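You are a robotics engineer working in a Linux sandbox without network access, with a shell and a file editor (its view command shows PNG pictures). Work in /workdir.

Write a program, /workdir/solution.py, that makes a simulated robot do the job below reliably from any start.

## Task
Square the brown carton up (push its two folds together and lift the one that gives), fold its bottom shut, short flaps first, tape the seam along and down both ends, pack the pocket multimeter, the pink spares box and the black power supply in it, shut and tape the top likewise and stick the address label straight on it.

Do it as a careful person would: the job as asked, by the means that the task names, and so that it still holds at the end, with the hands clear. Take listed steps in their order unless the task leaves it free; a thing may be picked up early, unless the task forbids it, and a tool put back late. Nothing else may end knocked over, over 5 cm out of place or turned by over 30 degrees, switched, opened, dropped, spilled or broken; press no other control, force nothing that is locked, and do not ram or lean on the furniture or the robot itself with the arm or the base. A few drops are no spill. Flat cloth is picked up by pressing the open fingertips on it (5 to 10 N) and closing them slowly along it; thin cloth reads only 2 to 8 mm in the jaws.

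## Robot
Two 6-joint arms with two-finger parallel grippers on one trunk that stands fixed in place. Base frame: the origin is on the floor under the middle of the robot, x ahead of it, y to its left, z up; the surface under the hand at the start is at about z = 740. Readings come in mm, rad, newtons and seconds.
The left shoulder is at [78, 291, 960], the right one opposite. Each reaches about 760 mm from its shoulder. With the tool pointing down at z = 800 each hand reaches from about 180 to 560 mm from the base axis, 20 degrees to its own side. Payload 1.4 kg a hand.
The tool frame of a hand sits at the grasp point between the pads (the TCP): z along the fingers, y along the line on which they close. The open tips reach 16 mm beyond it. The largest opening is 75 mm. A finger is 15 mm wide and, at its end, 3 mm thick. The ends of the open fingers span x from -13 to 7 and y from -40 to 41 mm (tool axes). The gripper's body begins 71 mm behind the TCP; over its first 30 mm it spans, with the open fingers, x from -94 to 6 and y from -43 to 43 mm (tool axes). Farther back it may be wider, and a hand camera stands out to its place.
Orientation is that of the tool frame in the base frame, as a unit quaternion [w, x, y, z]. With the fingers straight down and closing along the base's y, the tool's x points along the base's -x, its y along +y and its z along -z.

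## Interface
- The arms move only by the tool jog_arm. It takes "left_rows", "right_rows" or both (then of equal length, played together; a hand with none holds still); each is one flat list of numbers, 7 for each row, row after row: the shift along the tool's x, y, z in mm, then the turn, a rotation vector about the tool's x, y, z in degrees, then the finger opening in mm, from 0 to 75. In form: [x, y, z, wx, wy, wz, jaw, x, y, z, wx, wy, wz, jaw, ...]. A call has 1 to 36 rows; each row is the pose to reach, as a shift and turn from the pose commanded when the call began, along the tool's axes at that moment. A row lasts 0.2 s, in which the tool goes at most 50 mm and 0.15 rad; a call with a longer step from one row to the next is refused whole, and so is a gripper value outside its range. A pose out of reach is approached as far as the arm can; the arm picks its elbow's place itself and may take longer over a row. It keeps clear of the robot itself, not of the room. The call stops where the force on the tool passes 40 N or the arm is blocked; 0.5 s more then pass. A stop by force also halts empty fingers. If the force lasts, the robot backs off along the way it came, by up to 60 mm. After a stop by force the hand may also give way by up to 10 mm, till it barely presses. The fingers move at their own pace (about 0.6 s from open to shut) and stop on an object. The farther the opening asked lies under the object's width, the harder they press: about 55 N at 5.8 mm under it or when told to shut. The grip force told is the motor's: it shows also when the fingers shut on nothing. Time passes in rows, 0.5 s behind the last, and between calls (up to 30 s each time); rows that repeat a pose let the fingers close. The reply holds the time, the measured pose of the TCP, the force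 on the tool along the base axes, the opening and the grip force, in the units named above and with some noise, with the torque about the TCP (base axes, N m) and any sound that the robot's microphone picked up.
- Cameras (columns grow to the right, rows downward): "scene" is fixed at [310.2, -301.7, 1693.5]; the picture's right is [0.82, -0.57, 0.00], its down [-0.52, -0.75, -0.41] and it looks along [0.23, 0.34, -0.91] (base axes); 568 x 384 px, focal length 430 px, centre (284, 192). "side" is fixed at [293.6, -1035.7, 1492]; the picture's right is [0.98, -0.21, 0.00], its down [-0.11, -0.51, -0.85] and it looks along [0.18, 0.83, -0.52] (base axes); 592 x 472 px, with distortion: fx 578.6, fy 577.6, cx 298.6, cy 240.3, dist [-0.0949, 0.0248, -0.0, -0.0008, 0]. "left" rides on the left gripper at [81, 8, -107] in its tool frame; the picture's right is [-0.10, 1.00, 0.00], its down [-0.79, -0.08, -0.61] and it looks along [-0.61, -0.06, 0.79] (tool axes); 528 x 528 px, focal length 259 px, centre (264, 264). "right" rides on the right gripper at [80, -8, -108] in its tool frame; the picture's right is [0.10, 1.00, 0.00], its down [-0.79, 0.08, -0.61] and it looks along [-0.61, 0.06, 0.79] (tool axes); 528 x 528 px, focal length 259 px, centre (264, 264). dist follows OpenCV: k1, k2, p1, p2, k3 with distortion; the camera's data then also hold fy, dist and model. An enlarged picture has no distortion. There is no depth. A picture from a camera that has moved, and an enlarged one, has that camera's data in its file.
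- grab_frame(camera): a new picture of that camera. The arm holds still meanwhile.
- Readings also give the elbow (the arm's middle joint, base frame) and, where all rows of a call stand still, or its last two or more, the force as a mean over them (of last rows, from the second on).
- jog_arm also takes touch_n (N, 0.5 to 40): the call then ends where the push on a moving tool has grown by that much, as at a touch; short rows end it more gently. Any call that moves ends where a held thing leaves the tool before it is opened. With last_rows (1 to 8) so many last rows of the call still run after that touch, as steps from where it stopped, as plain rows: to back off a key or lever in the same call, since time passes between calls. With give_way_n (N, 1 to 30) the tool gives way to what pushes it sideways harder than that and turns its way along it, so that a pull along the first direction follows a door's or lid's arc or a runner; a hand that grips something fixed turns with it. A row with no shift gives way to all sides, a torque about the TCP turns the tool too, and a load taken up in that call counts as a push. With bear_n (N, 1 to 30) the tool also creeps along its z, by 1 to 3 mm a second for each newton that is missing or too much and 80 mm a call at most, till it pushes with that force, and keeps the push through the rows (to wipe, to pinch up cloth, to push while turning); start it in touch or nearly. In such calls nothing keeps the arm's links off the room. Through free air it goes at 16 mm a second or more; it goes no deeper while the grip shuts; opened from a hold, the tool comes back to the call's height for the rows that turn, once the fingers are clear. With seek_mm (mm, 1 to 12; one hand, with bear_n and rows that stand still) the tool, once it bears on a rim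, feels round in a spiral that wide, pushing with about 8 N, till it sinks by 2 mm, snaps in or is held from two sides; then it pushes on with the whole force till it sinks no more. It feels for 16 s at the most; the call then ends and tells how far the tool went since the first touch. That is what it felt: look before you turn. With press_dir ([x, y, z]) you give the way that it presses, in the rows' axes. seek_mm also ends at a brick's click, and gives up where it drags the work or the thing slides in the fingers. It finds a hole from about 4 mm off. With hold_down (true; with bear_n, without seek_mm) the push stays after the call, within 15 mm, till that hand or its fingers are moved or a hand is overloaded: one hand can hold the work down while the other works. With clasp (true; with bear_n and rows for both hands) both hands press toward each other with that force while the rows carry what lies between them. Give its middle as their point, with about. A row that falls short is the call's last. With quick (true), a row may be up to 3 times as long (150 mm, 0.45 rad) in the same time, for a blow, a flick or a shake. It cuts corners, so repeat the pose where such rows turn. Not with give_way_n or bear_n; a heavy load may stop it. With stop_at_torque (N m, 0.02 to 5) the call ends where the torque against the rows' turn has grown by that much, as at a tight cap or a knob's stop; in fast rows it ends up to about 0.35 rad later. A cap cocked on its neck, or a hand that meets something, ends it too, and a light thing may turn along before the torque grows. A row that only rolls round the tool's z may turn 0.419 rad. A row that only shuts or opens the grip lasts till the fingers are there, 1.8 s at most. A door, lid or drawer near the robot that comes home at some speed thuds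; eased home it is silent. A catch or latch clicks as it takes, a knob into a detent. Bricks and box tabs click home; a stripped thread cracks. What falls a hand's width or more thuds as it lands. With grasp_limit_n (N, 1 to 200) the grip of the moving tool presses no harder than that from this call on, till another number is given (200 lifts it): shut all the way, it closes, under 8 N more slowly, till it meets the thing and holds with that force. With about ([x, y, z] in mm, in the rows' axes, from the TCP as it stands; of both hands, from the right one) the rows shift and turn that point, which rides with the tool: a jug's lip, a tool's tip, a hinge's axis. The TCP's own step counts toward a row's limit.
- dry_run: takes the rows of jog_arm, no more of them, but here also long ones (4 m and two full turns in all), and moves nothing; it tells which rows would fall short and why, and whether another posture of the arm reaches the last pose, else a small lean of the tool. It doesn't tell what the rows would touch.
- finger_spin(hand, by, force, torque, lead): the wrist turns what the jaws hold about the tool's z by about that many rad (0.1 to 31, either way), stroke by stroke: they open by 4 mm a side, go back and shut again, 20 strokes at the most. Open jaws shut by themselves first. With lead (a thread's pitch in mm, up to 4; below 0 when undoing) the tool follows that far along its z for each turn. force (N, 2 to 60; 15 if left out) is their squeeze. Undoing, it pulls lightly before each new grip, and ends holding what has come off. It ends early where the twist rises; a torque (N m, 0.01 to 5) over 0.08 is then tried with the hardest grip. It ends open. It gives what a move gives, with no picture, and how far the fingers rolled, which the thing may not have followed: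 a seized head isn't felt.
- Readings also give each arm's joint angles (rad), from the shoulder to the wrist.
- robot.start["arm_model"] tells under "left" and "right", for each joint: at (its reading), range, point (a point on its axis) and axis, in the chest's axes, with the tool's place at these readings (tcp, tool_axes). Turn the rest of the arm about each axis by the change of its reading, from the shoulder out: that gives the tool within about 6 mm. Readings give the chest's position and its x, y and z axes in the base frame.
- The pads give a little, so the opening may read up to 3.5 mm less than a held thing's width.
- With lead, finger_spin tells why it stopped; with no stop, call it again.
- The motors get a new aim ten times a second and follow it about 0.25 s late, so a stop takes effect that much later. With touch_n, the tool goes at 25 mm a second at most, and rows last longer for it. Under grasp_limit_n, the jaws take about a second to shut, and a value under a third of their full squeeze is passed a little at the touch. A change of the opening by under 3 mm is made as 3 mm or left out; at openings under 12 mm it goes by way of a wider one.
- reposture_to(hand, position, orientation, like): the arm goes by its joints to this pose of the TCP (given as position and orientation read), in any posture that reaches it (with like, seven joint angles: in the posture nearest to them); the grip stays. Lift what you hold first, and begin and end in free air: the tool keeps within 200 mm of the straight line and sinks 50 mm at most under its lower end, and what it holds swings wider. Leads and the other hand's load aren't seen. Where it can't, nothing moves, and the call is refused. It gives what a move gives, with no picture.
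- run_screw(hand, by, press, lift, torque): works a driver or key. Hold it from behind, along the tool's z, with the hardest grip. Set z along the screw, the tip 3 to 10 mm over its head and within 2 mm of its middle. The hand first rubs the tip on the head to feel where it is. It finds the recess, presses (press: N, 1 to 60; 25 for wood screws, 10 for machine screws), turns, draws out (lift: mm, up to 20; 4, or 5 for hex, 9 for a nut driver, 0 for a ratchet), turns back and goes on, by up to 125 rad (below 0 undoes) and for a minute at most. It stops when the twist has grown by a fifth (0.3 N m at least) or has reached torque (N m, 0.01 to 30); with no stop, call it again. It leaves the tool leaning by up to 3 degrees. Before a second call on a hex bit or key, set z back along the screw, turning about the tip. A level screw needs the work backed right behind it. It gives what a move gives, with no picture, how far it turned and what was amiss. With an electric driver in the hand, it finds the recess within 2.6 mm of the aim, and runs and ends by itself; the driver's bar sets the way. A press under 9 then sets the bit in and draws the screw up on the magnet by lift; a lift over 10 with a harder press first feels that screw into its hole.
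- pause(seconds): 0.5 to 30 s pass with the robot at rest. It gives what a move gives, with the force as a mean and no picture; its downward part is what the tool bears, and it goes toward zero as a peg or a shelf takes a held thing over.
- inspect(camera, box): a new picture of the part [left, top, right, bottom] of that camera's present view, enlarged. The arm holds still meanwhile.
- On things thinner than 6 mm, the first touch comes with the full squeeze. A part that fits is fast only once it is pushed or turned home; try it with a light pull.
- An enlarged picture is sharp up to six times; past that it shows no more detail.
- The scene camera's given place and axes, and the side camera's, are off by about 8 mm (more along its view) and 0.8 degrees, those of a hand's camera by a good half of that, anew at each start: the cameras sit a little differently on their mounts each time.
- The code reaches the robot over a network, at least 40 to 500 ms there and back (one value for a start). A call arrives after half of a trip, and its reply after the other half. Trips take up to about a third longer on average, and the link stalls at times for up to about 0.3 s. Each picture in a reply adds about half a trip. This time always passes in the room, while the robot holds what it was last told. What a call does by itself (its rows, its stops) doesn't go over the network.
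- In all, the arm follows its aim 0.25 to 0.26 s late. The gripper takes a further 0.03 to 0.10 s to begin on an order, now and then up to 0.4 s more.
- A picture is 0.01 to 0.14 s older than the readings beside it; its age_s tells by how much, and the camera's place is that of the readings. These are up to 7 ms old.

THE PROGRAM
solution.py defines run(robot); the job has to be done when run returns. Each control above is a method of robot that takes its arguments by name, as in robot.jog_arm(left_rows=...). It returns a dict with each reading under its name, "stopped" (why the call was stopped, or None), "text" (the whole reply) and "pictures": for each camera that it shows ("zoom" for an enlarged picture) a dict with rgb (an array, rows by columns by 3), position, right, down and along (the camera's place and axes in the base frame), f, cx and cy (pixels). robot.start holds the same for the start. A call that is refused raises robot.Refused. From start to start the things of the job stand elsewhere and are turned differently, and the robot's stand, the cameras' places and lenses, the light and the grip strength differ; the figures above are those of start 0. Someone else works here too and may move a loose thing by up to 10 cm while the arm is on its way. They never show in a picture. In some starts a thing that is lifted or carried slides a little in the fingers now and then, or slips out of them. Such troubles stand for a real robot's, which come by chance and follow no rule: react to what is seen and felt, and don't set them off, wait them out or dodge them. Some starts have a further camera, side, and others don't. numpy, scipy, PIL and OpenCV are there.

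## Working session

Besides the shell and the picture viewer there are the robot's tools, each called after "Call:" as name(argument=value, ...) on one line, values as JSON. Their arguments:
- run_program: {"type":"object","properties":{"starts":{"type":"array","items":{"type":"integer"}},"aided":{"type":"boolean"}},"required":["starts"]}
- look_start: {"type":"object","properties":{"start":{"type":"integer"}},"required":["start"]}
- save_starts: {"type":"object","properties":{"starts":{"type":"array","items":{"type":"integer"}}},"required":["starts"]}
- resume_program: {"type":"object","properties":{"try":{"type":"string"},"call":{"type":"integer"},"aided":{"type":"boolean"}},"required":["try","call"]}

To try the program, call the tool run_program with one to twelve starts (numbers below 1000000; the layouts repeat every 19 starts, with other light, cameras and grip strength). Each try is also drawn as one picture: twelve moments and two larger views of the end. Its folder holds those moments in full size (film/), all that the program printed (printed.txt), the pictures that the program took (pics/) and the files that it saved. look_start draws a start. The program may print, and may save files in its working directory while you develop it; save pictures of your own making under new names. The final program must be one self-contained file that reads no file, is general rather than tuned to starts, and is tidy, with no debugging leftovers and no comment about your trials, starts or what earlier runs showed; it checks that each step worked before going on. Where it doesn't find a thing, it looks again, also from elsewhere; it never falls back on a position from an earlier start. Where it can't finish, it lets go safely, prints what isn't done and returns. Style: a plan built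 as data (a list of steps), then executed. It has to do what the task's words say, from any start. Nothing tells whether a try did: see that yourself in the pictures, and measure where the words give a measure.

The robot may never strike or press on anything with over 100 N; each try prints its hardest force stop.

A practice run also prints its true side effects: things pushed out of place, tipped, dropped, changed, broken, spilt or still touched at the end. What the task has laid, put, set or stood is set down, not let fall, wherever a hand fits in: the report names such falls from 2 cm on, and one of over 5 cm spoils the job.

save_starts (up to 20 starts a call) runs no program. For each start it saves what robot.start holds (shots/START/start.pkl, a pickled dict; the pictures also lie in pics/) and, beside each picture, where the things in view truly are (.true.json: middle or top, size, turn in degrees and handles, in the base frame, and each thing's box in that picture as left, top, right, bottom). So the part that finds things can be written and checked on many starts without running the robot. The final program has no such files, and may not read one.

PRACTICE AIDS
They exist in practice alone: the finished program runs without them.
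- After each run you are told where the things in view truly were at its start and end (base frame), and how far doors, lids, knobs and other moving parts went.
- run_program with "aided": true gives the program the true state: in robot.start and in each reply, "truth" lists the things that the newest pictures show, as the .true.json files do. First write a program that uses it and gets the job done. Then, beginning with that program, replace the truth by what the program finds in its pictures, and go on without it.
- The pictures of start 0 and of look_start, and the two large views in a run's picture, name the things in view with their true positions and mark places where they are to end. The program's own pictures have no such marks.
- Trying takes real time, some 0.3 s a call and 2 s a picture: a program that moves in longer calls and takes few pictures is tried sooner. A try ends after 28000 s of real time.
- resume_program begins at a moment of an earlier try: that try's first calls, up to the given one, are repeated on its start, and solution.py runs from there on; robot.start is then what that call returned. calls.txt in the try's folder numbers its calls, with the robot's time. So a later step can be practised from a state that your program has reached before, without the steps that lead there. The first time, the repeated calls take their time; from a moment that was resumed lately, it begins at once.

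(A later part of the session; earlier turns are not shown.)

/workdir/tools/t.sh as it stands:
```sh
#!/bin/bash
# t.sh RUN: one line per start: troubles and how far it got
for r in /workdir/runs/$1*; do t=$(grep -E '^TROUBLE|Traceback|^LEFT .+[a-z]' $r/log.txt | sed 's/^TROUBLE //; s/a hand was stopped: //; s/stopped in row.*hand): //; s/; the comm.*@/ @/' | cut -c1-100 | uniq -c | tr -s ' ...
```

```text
truly, at the start (base frame, mm): pocket multimeter middle [406.0, 294.0, 754.0], turned 42.0 degrees; brown carton inside top [468.0, -59.0, 818.0], turned -112.0 degrees; pink spares box middle [390.0, 145.0, 754.0], turned -93.0 degrees; black power supply middle [537.0, 118.0, 755.0], turned -103.0 degrees; address label middle [615.0, 230.0, 815.0], turned -90.0 degrees; brown carton back bottom flap middle [371.0, -181.0, 751.0], turned to 0.0 degrees (shut 90.0, open 0.0); brown carton front bottom flap middle [427.0, -42.0, 742.0], turned to 0.0 degrees (shut 90.0, open 0.0); brown carton left bottom flap middle [444.0, -11.0, 748.0], turned to 0.0 degrees (shut 90.0, open 0.0); brown carton right bottom flap middle [361.0, -215.0, 744.0], turned to -0.0 degrees (shut 90.0, open 0.0); brown carton back wall middle [451.0, -214.0, 751.0], turned to 178.0 degrees (shut 90.0, open 0.0); brown carton left wall middle [520.0, -42.0, 748.0], turned to 2.0 degrees (shut 90.0, open 0.0); brown carton right wall middle [437.0, -246.0, 744.0], turned to 2.0 degrees (shut 90.0, open 0.0); brown carton back top flap middle [531.0, -246.0, 751.0], turned to 0.0 degrees (shut 90.0, open 0.0); brown carton front top flap middle [587.0, -107.0, 742.0], turned to 0.0 degrees (shut 90.0, open 0.0); brown carton left top flap middle [597.0, -73.0, 748.0], turned to 0.0 degrees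 (shut 90.0, open 0.0); brown carton right top flap middle [514.0, -277.0, 744.0], turned to -0.0 degrees (shut 90.0, open 0.0)
truly, at the end (base frame, mm): brown carton middle [490.0, -117.0, 790.0], turned -59.0 degrees; pocket multimeter middle [388.0, -187.0, 762.0], turned 31.0 degrees; brown carton inside top [424.0, -156.0, 748.0], turned -59.0 degrees; pink spares box middle [432.0, -110.0, 761.0], turned 32.0 degrees; black power supply middle [480.0, -194.0, 762.0], turned -149.0 degrees; address label middle [450.0, -143.0, 840.0], turned -148.0 degrees; brown carton left top flap middle [389.0, -95.0, 834.0], turned to 90.0 degrees (shut 90.0, open 0.0); brown carton back top flap middle [394.0, -182.0, 838.0], turned to 90.2 degrees (shut 90.0, open 0.0); brown carton front top flap middle [458.0, -136.0, 838.0], turned to 90.3 degrees (shut 90.0, open 0.0); brown carton left wall middle [368.0, -63.0, 790.0], turned to 87.5 degrees (shut 90.0, open 0.0); brown carton right top flap middle [463.0, -223.0, 834.0], turned to 90.0 degrees (shut 90.0, open 0.0); brown carton back wall middle [362.0, -201.0, 790.0], turned to 92.5 degrees (shut 90.0, open 0.0); brown carton left bottom flap middle [389.0, -95.0, 745.0], turned to 89.7 degrees (shut 90.0, open 0.0); brown carton back bottom flap middle [394.0, -182.0, 742.0], turned to 90.0 degrees (shut 90.0, open 0.0); brown carton front bottom flap middle [458.0, -136.0, 742.0], turned to 90.0 degrees (shut 90.0, open 0.0); brown carton right wall middle [483.0, -255.0, 790.0], turned to 87.5 degrees (shut 90.0, open 0.0)
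truly, parts that move: brown carton back bottom flap turns from 90 (shut) to 0 (open) degrees: 0 at the start, -2.2 to 90.4 on the way, 90 at the end; brown carton front bottom flap turns from 90 (shut) to 0 (open) degrees: 0 at the start, -8.8 to 90.4 on the way, 90 at the end; brown carton left bottom flap turns from 90 (shut) to 0 (open) degrees: 0 at the start, 0 to 153.2 on the way, 89.7 at the end; brown carton right bottom flap turns from 90 (shut) to 0 (open) degrees: -0 at the start, -0 to 141.1 on the way, 89.7 at the end; brown carton back wall turns from 90 (shut) to 0 (open) degrees: 178 at the start, 45 to 178 on the way, 92.5 at the end; brown carton left wall turns from 90 (shut) to 0 (open) degrees: 2 at the start, 2 to 135 on the way, 87.5 at the end; brown carton right wall turns from 90 (shut) to 0 (open) degrees: 2 at the start, 2 to 135 on the way, 87.5 at the end; brown carton back top flap turns from 90 (shut) to 0 (open) degrees: 0 at the start, 0 to 90.3 on the way, 90.2 at the end
fold the top's long flaps: the long flaps are caught

start 123: the program ran to its end; ended at 1432 s after 519 calls; force stops 0; side effects: none; picture: runs/075_start123/film.png
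truly, at the start (base frame, mm): pocket multimeter middle [390.0, 99.0, 754.0], turned 103.0 degrees; brown carton inside top [307.0, -241.0, 818.0], turned -84.0 degrees; pink spares box middle [222.0, -18.0, 754.0], turned 26.0 degrees; black power supply middle [363.0, -24.0, 755.0], turned 116.0 degrees; address label middle [498.0, 63.0, 815.0], turned -88.0 degrees; brown carton left bottom flap middle [263.0, -210.0, 748.0], turned to 0.0 degrees (shut 90.0, open 0.0); brown carton left wall middle [346.0, -202.0, 748.0], turned to 2.0 degrees (shut 90.0, open 0.0); brown carton front bottom flap middle [263.0, -245.0, 742.0], turned to 0.0 degrees (shut 90.0, open 0.0); brown carton left top flap middle [428.0, -194.0, 748.0], turned to 0.0 degrees (shut 90.0, open 0.0); brown carton front top flap middle [435.0, -228.0, 742.0], turned to 0.0 degrees (shut 90.0, open 0.0); brown carton back bottom flap middle [278.0, -394.0, 751.0], turned to 0.0 degrees (shut 90.0, open 0.0); brown carton back wall middle [364.0, -386.0, 751.0], turned to 178.0 degrees (shut 90.0, open 0.0); brown carton back top flap middle [450.0, -377.0, 751.0], turned to 0.0 degrees (shut 90.0, open 0.0); brown carton right bottom flap middle [285.0, -429.0, 744.0], turned to -0.0 degrees (shut 90.0, open 0.0); brown carton right wall middle [367.0, -421.0, 744.0], turned to 2.0 degrees (shut 90.0, open 0.0); brown carton right top flap middle [449.0, -413.0, 744.0], turned to -0.0 degrees (shut 90.0, open 0.0)
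truly, at the end (base frame, mm): brown carton middle [492.0, -127.0, 790.0], turned -59.0 degrees; pocket multimeter middle [388.0, -195.0, 762.0], turned 31.0 degrees; brown carton inside top [426.0, -166.0, 748.0], turned -59.0 degrees; pink spares box middle [430.0, -118.0, 761.0], turned -148.0 degrees; black power supply middle [475.0, -202.0, 762.0], turned 32.0 degrees; address label middle [453.0, -152.0, 840.0], turned -148.0 degrees; brown carton back top flap middle [394.0, -188.0, 838.0], turned to 90.2 degrees (shut 90.0, open 0.0); brown carton right top flap middle [464.0, -231.0, 834.0], turned to 90.0 degrees (shut 90.0, open 0.0); brown carton front top flap middle [459.0, -146.0, 838.0], turned to 90.3 degrees (shut 90.0, open 0.0); brown carton left top flap middle [390.0, -104.0, 834.0], turned to 90.0 degrees (shut 90.0, open 0.0); brown carton back wall middle [361.0, -208.0, 790.0], turned to 91.1 degrees (shut 90.0, open 0.0); brown carton right wall middle [484.0, -264.0, 790.0], turned to 88.9 degrees (shut 90.0, open 0.0); brown carton back bottom flap middle [394.0, -188.0, 742.0], turned to 90.0 degrees (shut 90.0, open 0.0); brown carton right bottom flap middle [464.0, -231.0, 745.0], turned to 89.7 degrees (shut 90.0, open 0.0); brown carton left wall middle [370.0, -71.0, 790.0], turned to 88.9 degrees (shut 90.0, open 0.0); brown carton front bottom flap middle [459.0, -146.0, 742.0], turned to 90.0 degrees (shut 90.0, open 0.0)
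truly, parts that move: brown carton left bottom flap turns from 90 (shut) to 0 (open) degrees: 0 at the start, 0 to 151.8 on the way, 89.7 at the end; brown carton left wall turns from 90 (shut) to 0 (open) degrees: 2 at the start, 2 to 135 on the way, 88.9 at the end; brown carton front bottom flap turns from 90 (shut) to 0 (open) degrees: 0 at the start, -9 to 90.4 on the way, 90 at the end; brown carton left top flap turns from 90 (shut) to 0 (open) degrees: 0 at the start, 0 to 139.7 on the way, 90 at the end; brown carton front top flap turns from 90 (shut) to 0 (open) degrees: 0 at the start, -1.7 to 90.4 on the way, 90.3 at the end; brown carton back bottom flap turns from 90 (shut) to 0 (open) degrees: 0 at the start, -2.8 to 90.4 on the way, 90 at the end; brown carton back wall turns from 90 (shut) to 0 (open) degrees: 178 at the start, 45 to 178 on the way, 91.1 at the end; brown carton back top flap turns from 90 (shut) to 0 (open) degrees: 0 at the start, -7.7 to 90.3 on the way, 90.2 at the end

start 124: the program ran to its end; ended at 1487 s after 576 calls; force stops 0; side effects: none; picture: runs/075_start124/film.png
truly, at the start (base frame, mm): brown carton middle [430.0, -145.0, 742.0], turned -79.0 degrees; pocket multimeter middle [382.0, 202.0, 754.0], turned -12.0 degrees; brown carton inside top [389.0, -154.0, 818.0], turned -79.0 degrees; pink spares box middle [331.0, 70.0, 754.0], turned -5.0 degrees; black power supply middle [424.0, 75.0, 755.0], turned 140.0 degrees; address label middle [557.0, 225.0, 815.0], turned -106.0 degrees; brown carton left bottom flap middle [343.0, -127.0, 748.0], turned to 0.0 degrees (shut 90.0, open 0.0); brown carton front bottom flap middle [346.0, -162.0, 742.0], turned to 0.0 degrees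 (shut 90.0, open 0.0); brown carton left wall middle [423.0, -111.0, 748.0], turned to 2.0 degrees (shut 90.0, open 0.0); brown carton left top flap middle [504.0, -95.0, 748.0], turned to 0.0 degrees (shut 90.0, open 0.0); brown carton front top flap middle [515.0, -129.0, 742.0], turned to 0.0 degrees (shut 90.0, open 0.0); brown carton back bottom flap middle [374.0, -309.0, 751.0], turned to 0.0 degrees (shut 90.0, open 0.0); brown carton back wall middle [459.0, -293.0, 751.0], turned to 178.0 degrees (shut 90.0, open 0.0); brown carton right bottom flap middle [385.0, -343.0, 744.0], turned to -0.0 degrees (shut 90.0, open 0.0); brown carton back top flap middle [544.0, -276.0, 751.0], turned to 0.0 degrees (shut 90.0, open 0.0); label feeder middle [582.0, 218.0, 777.0], turned -106.0 degrees
truly, at the end (base frame, mm): brown carton middle [484.0, -120.0, 790.0], turned -59.0 degrees; pocket multimeter middle [380.0, -189.0, 762.0], turned -149.0 degrees; brown carton inside top [418.0, -160.0, 748.0], turned -59.0 degrees; pink spares box middle [423.0, -114.0, 761.0], turned 32.0 degrees; black power supply middle [471.0, -196.0, 762.0], turned 33.0 degrees; address label middle [444.0, -145.0, 840.0], turned -149.0 degrees; brown carton back top flap middle [389.0, -185.0, 838.0], turned to 90.2 degrees (shut 90.0, open 0.0); brown carton left top flap middle [383.0, -99.0, 834.0], turned to 90.0 degrees (shut 90.0, open 0.0); brown carton back wall middle [356.0, -205.0, 790.0], turned to 92.5 degrees (shut 90.0, open 0.0); brown carton front top flap middle [451.0, -140.0, 838.0], turned to 90.3 degrees (shut 90.0, open 0.0); brown carton left wall middle [362.0, -67.0, 790.0], turned to 87.5 degrees (shut 90.0, open 0.0); brown carton right top flap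 middle [457.0, -227.0, 834.0], turned to 90.0 degrees (shut 90.0, open 0.0); brown carton back bottom flap middle [389.0, -185.0, 742.0], turned to 90.0 degrees (shut 90.0, open 0.0); brown carton left bottom flap middle [383.0, -99.0, 745.0], turned to 89.7 degrees (shut 90.0, open 0.0); brown carton right wall middle [478.0, -259.0, 790.0], turned to 87.5 degrees (shut 90.0, open 0.0); brown carton front bottom flap middle [451.0, -140.0, 742.0], turned to 90.0 degrees (shut 90.0, open 0.0)
truly, parts that move: brown carton left bottom flap turns from 90 (shut) to 0 (open) degrees: 0 at the start, 0 to 149.4 on the way, 89.7 at the end; brown carton front bottom flap turns from 90 (shut) to 0 (open) degrees: 0 at the start, -9 to 90.4 on the way, 90 at the end; brown carton left wall turns from 90 (shut) to 0 (open) degrees: 2 at the start, 2 to 135 on the way, 87.5 at the end; brown carton left top flap turns from 90 (shut) to 0 (open) degrees: 0 at the start, 0 to 139.8 on the way, 90 at the end; brown carton front top flap turns from 90 (shut) to 0 (open) degrees: 0 at the start, -1.7 to 90.4 on the way, 90.3 at the end; brown carton back bottom flap turns from 90 (shut) to 0 (open) degrees: 0 at the start, -1.9 to 90.3 on the way, 90 at the end; brown carton back wall turns from 90 (shut) to 0 (open) degrees: 178 at the start, 45 to 178 on the way, 92.5 at the end; brown carton right bottom flap turns from 90 (shut) to 0 (open) degrees: -0 at the start, -0 to 142.5 on the way, 89.7 at the end
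fold the top's long flaps: the long flaps are caught

start 125: the program ran to its end; ended at 2046 s after 725 calls; force stops 0; side effects: none; picture: runs/075_start125/film.png
truly, at the start (base frame, mm): brown carton middle [275.0, -179.0, 742.0], turned -56.0 degrees; pocket multimeter middle [227.0, 108.0, 754.0], turned -95.0 degrees; brown carton inside top [240.0, -203.0, 818.0], turned -56.0 degrees; pink spares box middle [227.0, 11.0, 754.0], turned -176.0 degrees; black power supply middle [521.0, 86.0, 755.0], turned -67.0 degrees; address label middle [339.0, 60.0, 815.0], turned -84.0 degrees; label feeder middle [365.0, 63.0, 777.0], turned -84.0 degrees; brown carton back wall middle [359.0, -304.0, 751.0], turned to 178.0 degrees (shut 90.0, open 0.0); brown carton back top flap middle [430.0, -255.0, 751.0], turned to 0.0 degrees (shut 90.0, open 0.0); brown carton back bottom flap middle [288.0, -352.0, 751.0], turned to 0.0 degrees (shut 90.0, open 0.0); brown carton left top flap middle [323.0, -104.0, 748.0], turned to 0.0 degrees (shut 90.0, open 0.0); brown carton front top flap middle [346.0, -131.0, 742.0], turned to 0.0 degrees (shut 90.0, open 0.0); brown carton left wall middle [255.0, -150.0, 748.0], turned to 2.0 degrees (shut 90.0, open 0.0); brown carton front bottom flap middle [203.0, -228.0, 742.0], turned to 0.0 degrees (shut 90.0, open 0.0); brown carton left bottom flap middle [187.0, -197.0, 748.0], turned to 0.0 degrees (shut 90.0, open 0.0); carton leaflet middle [703.0, -235.0, 873.0], turned -84.0 degrees
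truly, at the end (base frame, mm): brown carton middle [492.0, -133.0, 790.0], turned -60.0 degrees; pocket multimeter middle [387.0, -200.0, 762.0], turned -150.0 degrees; brown carton inside top [426.0, -172.0, 748.0], turned -60.0 degrees; pink spares box middle [431.0, -125.0, 761.0], turned -150.0 degrees; address label middle [455.0, -162.0, 840.0], turned -149.0 degrees; brown carton back top flap middle [396.0, -197.0, 838.0], turned to 90.2 degrees (shut 90.0, open 0.0); brown carton left top flap middle [391.0, -110.0, 834.0], turned to 90.0 degrees (shut 90.0, open 0.0); brown carton front top flap middle [459.0, -152.0, 838.0], turned to 90.3 degrees (shut 90.0, open 0.0); brown carton back wall middle [363.0, -216.0, 790.0], turned to 92.5 degrees (shut 90.0, open 0.0); brown carton right top flap middle [463.0, -239.0, 834.0], turned to 90.0 degrees (shut 90.0, open 0.0); brown carton left wall middle [371.0, -78.0, 790.0], turned to 87.5 degrees (shut 90.0, open 0.0); brown carton left bottom flap middle [391.0, -110.0, 745.0], turned to 89.7 degrees (shut 90.0, open 0.0); brown carton back bottom flap middle [396.0, -197.0, 742.0], turned to 90.0 degrees (shut 90.0, open 0.0); brown carton right wall middle [484.0, -271.0, 790.0], turned to 87.5 degrees (shut 90.0, open 0.0); brown carton front bottom flap middle [459.0, -152.0, 742.0], turned to 90.0 degrees (shut 90.0, open 0.0); label feeder middle [365.0, 63.0, 777.0], turned -84.0 degrees
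truly, parts that move: brown carton back wall turns from 90 (shut) to 0 (open) degrees: 178 at the start, 45 to 178 on the way, 92.5 at the end; brown carton back top flap turns from 90 (shut) to 0 (open) degrees: 0 at the start, -9.7 to 90.3 on the way, 90.2 at the end; brown carton back bottom flap turns from 90 (shut) to 0 (open) degrees: 0 at the start, -2.5 to 90.4 on the way, 90 at the end; brown carton left top flap turns from 90 (shut) to 0 (open) degrees: 0 at the start, -0.4 to 139.6 on the way, 90 at the end; brown carton front top flap turns from 90 (shut) to 0 (open) degrees: 0 at the start, -1.7 to 90.3 on the way, 90.3 at the end; brown carton left wall turns from 90 (shut) to 0 (open) degrees: 2 at the start, 2 to 135 on the way, 87.5 at the end; brown carton front bottom flap turns from 90 (shut) to 0 (open) degrees: 0 at the start, -8 to 90.4 on the way, 90 at the end; brown carton left bottom flap turns from 90 (shut) to 0 (open) degrees: 0 at the start, 0 to 152.2 on the way, 89.7 at the end
pack the pink spares box: the pink spares box is not in the fingers
pack the pink spares box: a hand was stopped: stopped in row 6 (right hand): the force on the tool changed by as much as was asked; the commanded pose now lies on the row's line, as far along as the tool got
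pack the pink spares box: a hand was stopped: stopped in row 5 (right hand): the force on the tool changed by as much as was asked; the commanded pose now lies on the row's line, as far along as the tool got
pack the pink spares box: a hand was stopped: stopped in row 10 (right hand): the force on the tool changed by as much as was asked; the commanded pose now lies on the row's line, as far along as the tool got
pack the pink spares box: a hand was stopped: stopped in row 6 (right hand): the force on the tool changed by as much as was asked; the commanded pose now lies on the row's line, as far along as the tool got
```

```bash
cd /workdir; tools/t.sh 075
```

```text
114 label t=1417 
115 label t=1364 
116 label t=1558  1 pp the force on the tool changed by as much as was asked @pack:757>hand_over:749>shift_item:251>shif;
117 label t=1508  1 room the force on the tool changed by as much as was asked @make_room:274>clear_away:269>move_aside:; 1 short a short flap still stands up @fold_short_flaps:496;
118 label t=1626  1 long2 the long flaps are caught @fold_long_flaps:530>fold:482;
119 label t=1495  1 pp the pink spares box is not in the fingers @pack:759>pick_up:105;
120 label t=1449  1 room the black power supply is not in the fingers @make_room:274>clear_away:269>move_aside:266>shift;
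121 label t=1581 
122 label t=1557  1 long2 the long flaps are caught @fold_long_flaps:530>fold:482;
123 label t=1430 
124 label t=1485  1 long2 the long flaps are caught @fold_long_flaps:530>fold:482;
125 label t=2042  1 pp the pink spares box is not in the fingers @pack:759>pick_up:105; 4 pp the force on the tool changed by as much as was asked @pack:757>hand_over:749>shift_item:251>shif;
```

```bash
cd /workdir; for r in runs/07[015]_*; do echo "${r##*start} $(sed -n '/MARK tuck2/,/MARK long2/p' $r/log.txt | grep -m2 -E '^fold|see box' | sed -E 's/.*(err \[[^]]*\] [-0-9.]+ skew [^ ]*).*/\1/; s/^fold +(lm[^ ]* F[^ ]*).* (ft=[0-9]+).* C ([0-9]+ [-0-9]+) 790 (-[0-9]+).*/\1 \2 C \3 \4/' | tr '\n' ' ') $(sed -n '/MARK tuck2/,/MARK long2/p' $r/log.txt | grep -E '^fold' | sed -n 2p | sed -E 's/^fold +(lm[^ ]* F[^ ]*).* (ft=[0-9]+).*/\1 \2/')"; done
```

```text
19 err [ 3.  -2.6] -0.6 skew -2/2 lm7,4,5 F7,7,12 ft=44 C 494 -125 -60  lm-2,2,-5 F3,2,13 ft=90
20 err [-0.3 -0.5] -0.4 skew -3/2 lm8,5,3 F6,8,13 ft=43 C 483 -122 -60  lm2,2,-4 F2,-1,9 ft=90
21 err [1.7 1.7] -0.5 skew -3/3 lm8,4,4 F5,6,11 ft=43 C 506 -118 -60  lm21,2,5 F5,5,16 ft=65
22 err [-0.8 -1.5] -0.2 skew -1/2 lm-3,2,-5 F4,0,6 ft=66 C 482 -121 -60  lm-7,4,-5 F1,4,17 ft=90
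23 err [-0.5  0.8] 0.6 skew -1/1 lm-5,3,-6 F-2,4,6 ft=67 C 490 -129 -59  lm-8,5,-5 F0,5,17 ft=90
30  
34 err [ 2.5 -1.6] -0.9 skew -3/3 lm8,9,0 F0,12,10 ft=44 C 522 -119 -55  lm18,5,6 F5,7,16 ft=64
24 err [1.4 1.9] -0.5 skew -3/3 lm7,3,3 F5,6,10 ft=43 C 493 -127 -59  lm20,1,8 F5,8,19 ft=53
25 err [1.5 0.5] -0.0 skew -1/2 lm-3,2,-5 F4,0,5 ft=66 C 485 -124 -60  lm-9,5,-5 F2,4,15 ft=90
26 err [ 3.4 -1.1] -0.9 skew -3/3 lm2,2,-2 F6,1,7 ft=57 C 499 -118 -59  lm-1,4,-5 F3,3,14 ft=90
27 err [ 0.3 -1.6] -0.6 skew -3/3 lm9,3,4 F9,6,10 ft=45 C 492 -119 -59  lm28,1,5 F8,4,15 ft=60
28  
29 err [-1.2  2.9] -0.1 skew -4/2 lm8,2,4 F6,5,10 ft=43 C 486 -126 -61  lm-1,3,-6 F0,1,10 ft=90
49 err [ 3.4 -0.5] 0.4 skew 0/1 lm-6,2,-6 F1,3,6 ft=67 C 494 -131 -60  lm-8,5,-6 F1,3,14 ft=90
114 err [ 1.7 -2.8] -0.6 skew -2/3 lm3,2,0 F6,1,5 ft=56 C 497 -123 -59  lm-2,4,-5 F3,2,14 ft=90
115 err [0.5 0.2] 0.2 skew -2/2 lm7,3,4 F6,8,12 ft=43 C 482 -122 -60  lm0,0,-5 F5,-1,12 ft=90
116 err [2.  0.9] 0.2 skew -2/3 lm1,3,-2 F6,2,6 ft=58 C 507 -120 -60  lm-6,4,-5 F2,3,15 ft=90
117 err [2.1 0.4] -0.3 skew 0/0 lm-5,2,-5 F-2,5,6 ft=66 C 485 -123 -60  lm-8,5,-5 F1,4,16 ft=90
118 err [2.4 0.7] 0.2 skew -2/3 lm7,1,1 F8,4,9 ft=50 C 490 -135 -60  lm28,1,4 F5,6,14 ft=60
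119 err [2.  1.1] 0.0 skew -1/2 lm-5,2,-6 F4,-1,5 ft=67 C 490 -129 -60  lm-8,5,-6 F1,4,16 ft=90
120 err [ 4.3 -0.3] -0.2 skew -1/2 lm-5,3,-6 F3,1,5 ft=66 C 489 -128 -61  lm-8,6,-6 F3,4,14 ft=90
121 err [1.5 0.4] -1.2 skew -3/3 lm6,2,-2 F3,4,6 ft=53 C 498 -119 -59  lm1,4,-6 F3,1,12 ft=90
122 err [ 0.9 -0.5] -0.2 skew -2/3 lm6,3,1 F4,6,10 ft=49 C 492 -118 -59  lm27,1,4 F6,6,15 ft=60
123 err [1.  1.9] -0.5 skew -3/1 lm-3,1,-6 F2,2,6 ft=64 C 493 -128 -59  lm-9,4,-6 F2,2,14 ft=90
124 err [1.2 0.3] -0.5 skew -3/3 lm6,2,2 F4,4,9 ft=49 C 485 -121 -59  lm25,2,4 F7,7,15 ft=60
125 err [0.7 0.5] 0.5 skew -1/3 lm10,-1,6 F7,5,10 ft=42 C 492 -133 -60  lm-3,0,-5 F2,-1,11 ft=90
```

```bash
cd /workdir; ls; ls src tools; wc -l src/*.py
```

```text
old
pics
runs
shots
solution.py
src
start0
tools
v
src:
base.py
cam.py
dev.py
edges.py
find.py
look.py
plan.py
rig.py
steps.py
world.py

tools:
__pycache__
brinks.pkl
build.py
fake.py
fall.sh
go.py
l.sh
lab.py
layouts.pkl
legs.py
lint.py
load.py
logs.sh
mc.py
mcg.py
mont.py
moves.py
show.sh
t.sh
   112 src/base.py
   130 src/cam.py
   147 src/dev.py
   160 src/edges.py
   135 src/find.py
   206 src/look.py
   110 src/plan.py
   330 src/rig.py
   920 src/steps.py
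   184 src/world.py
  2434 total
```

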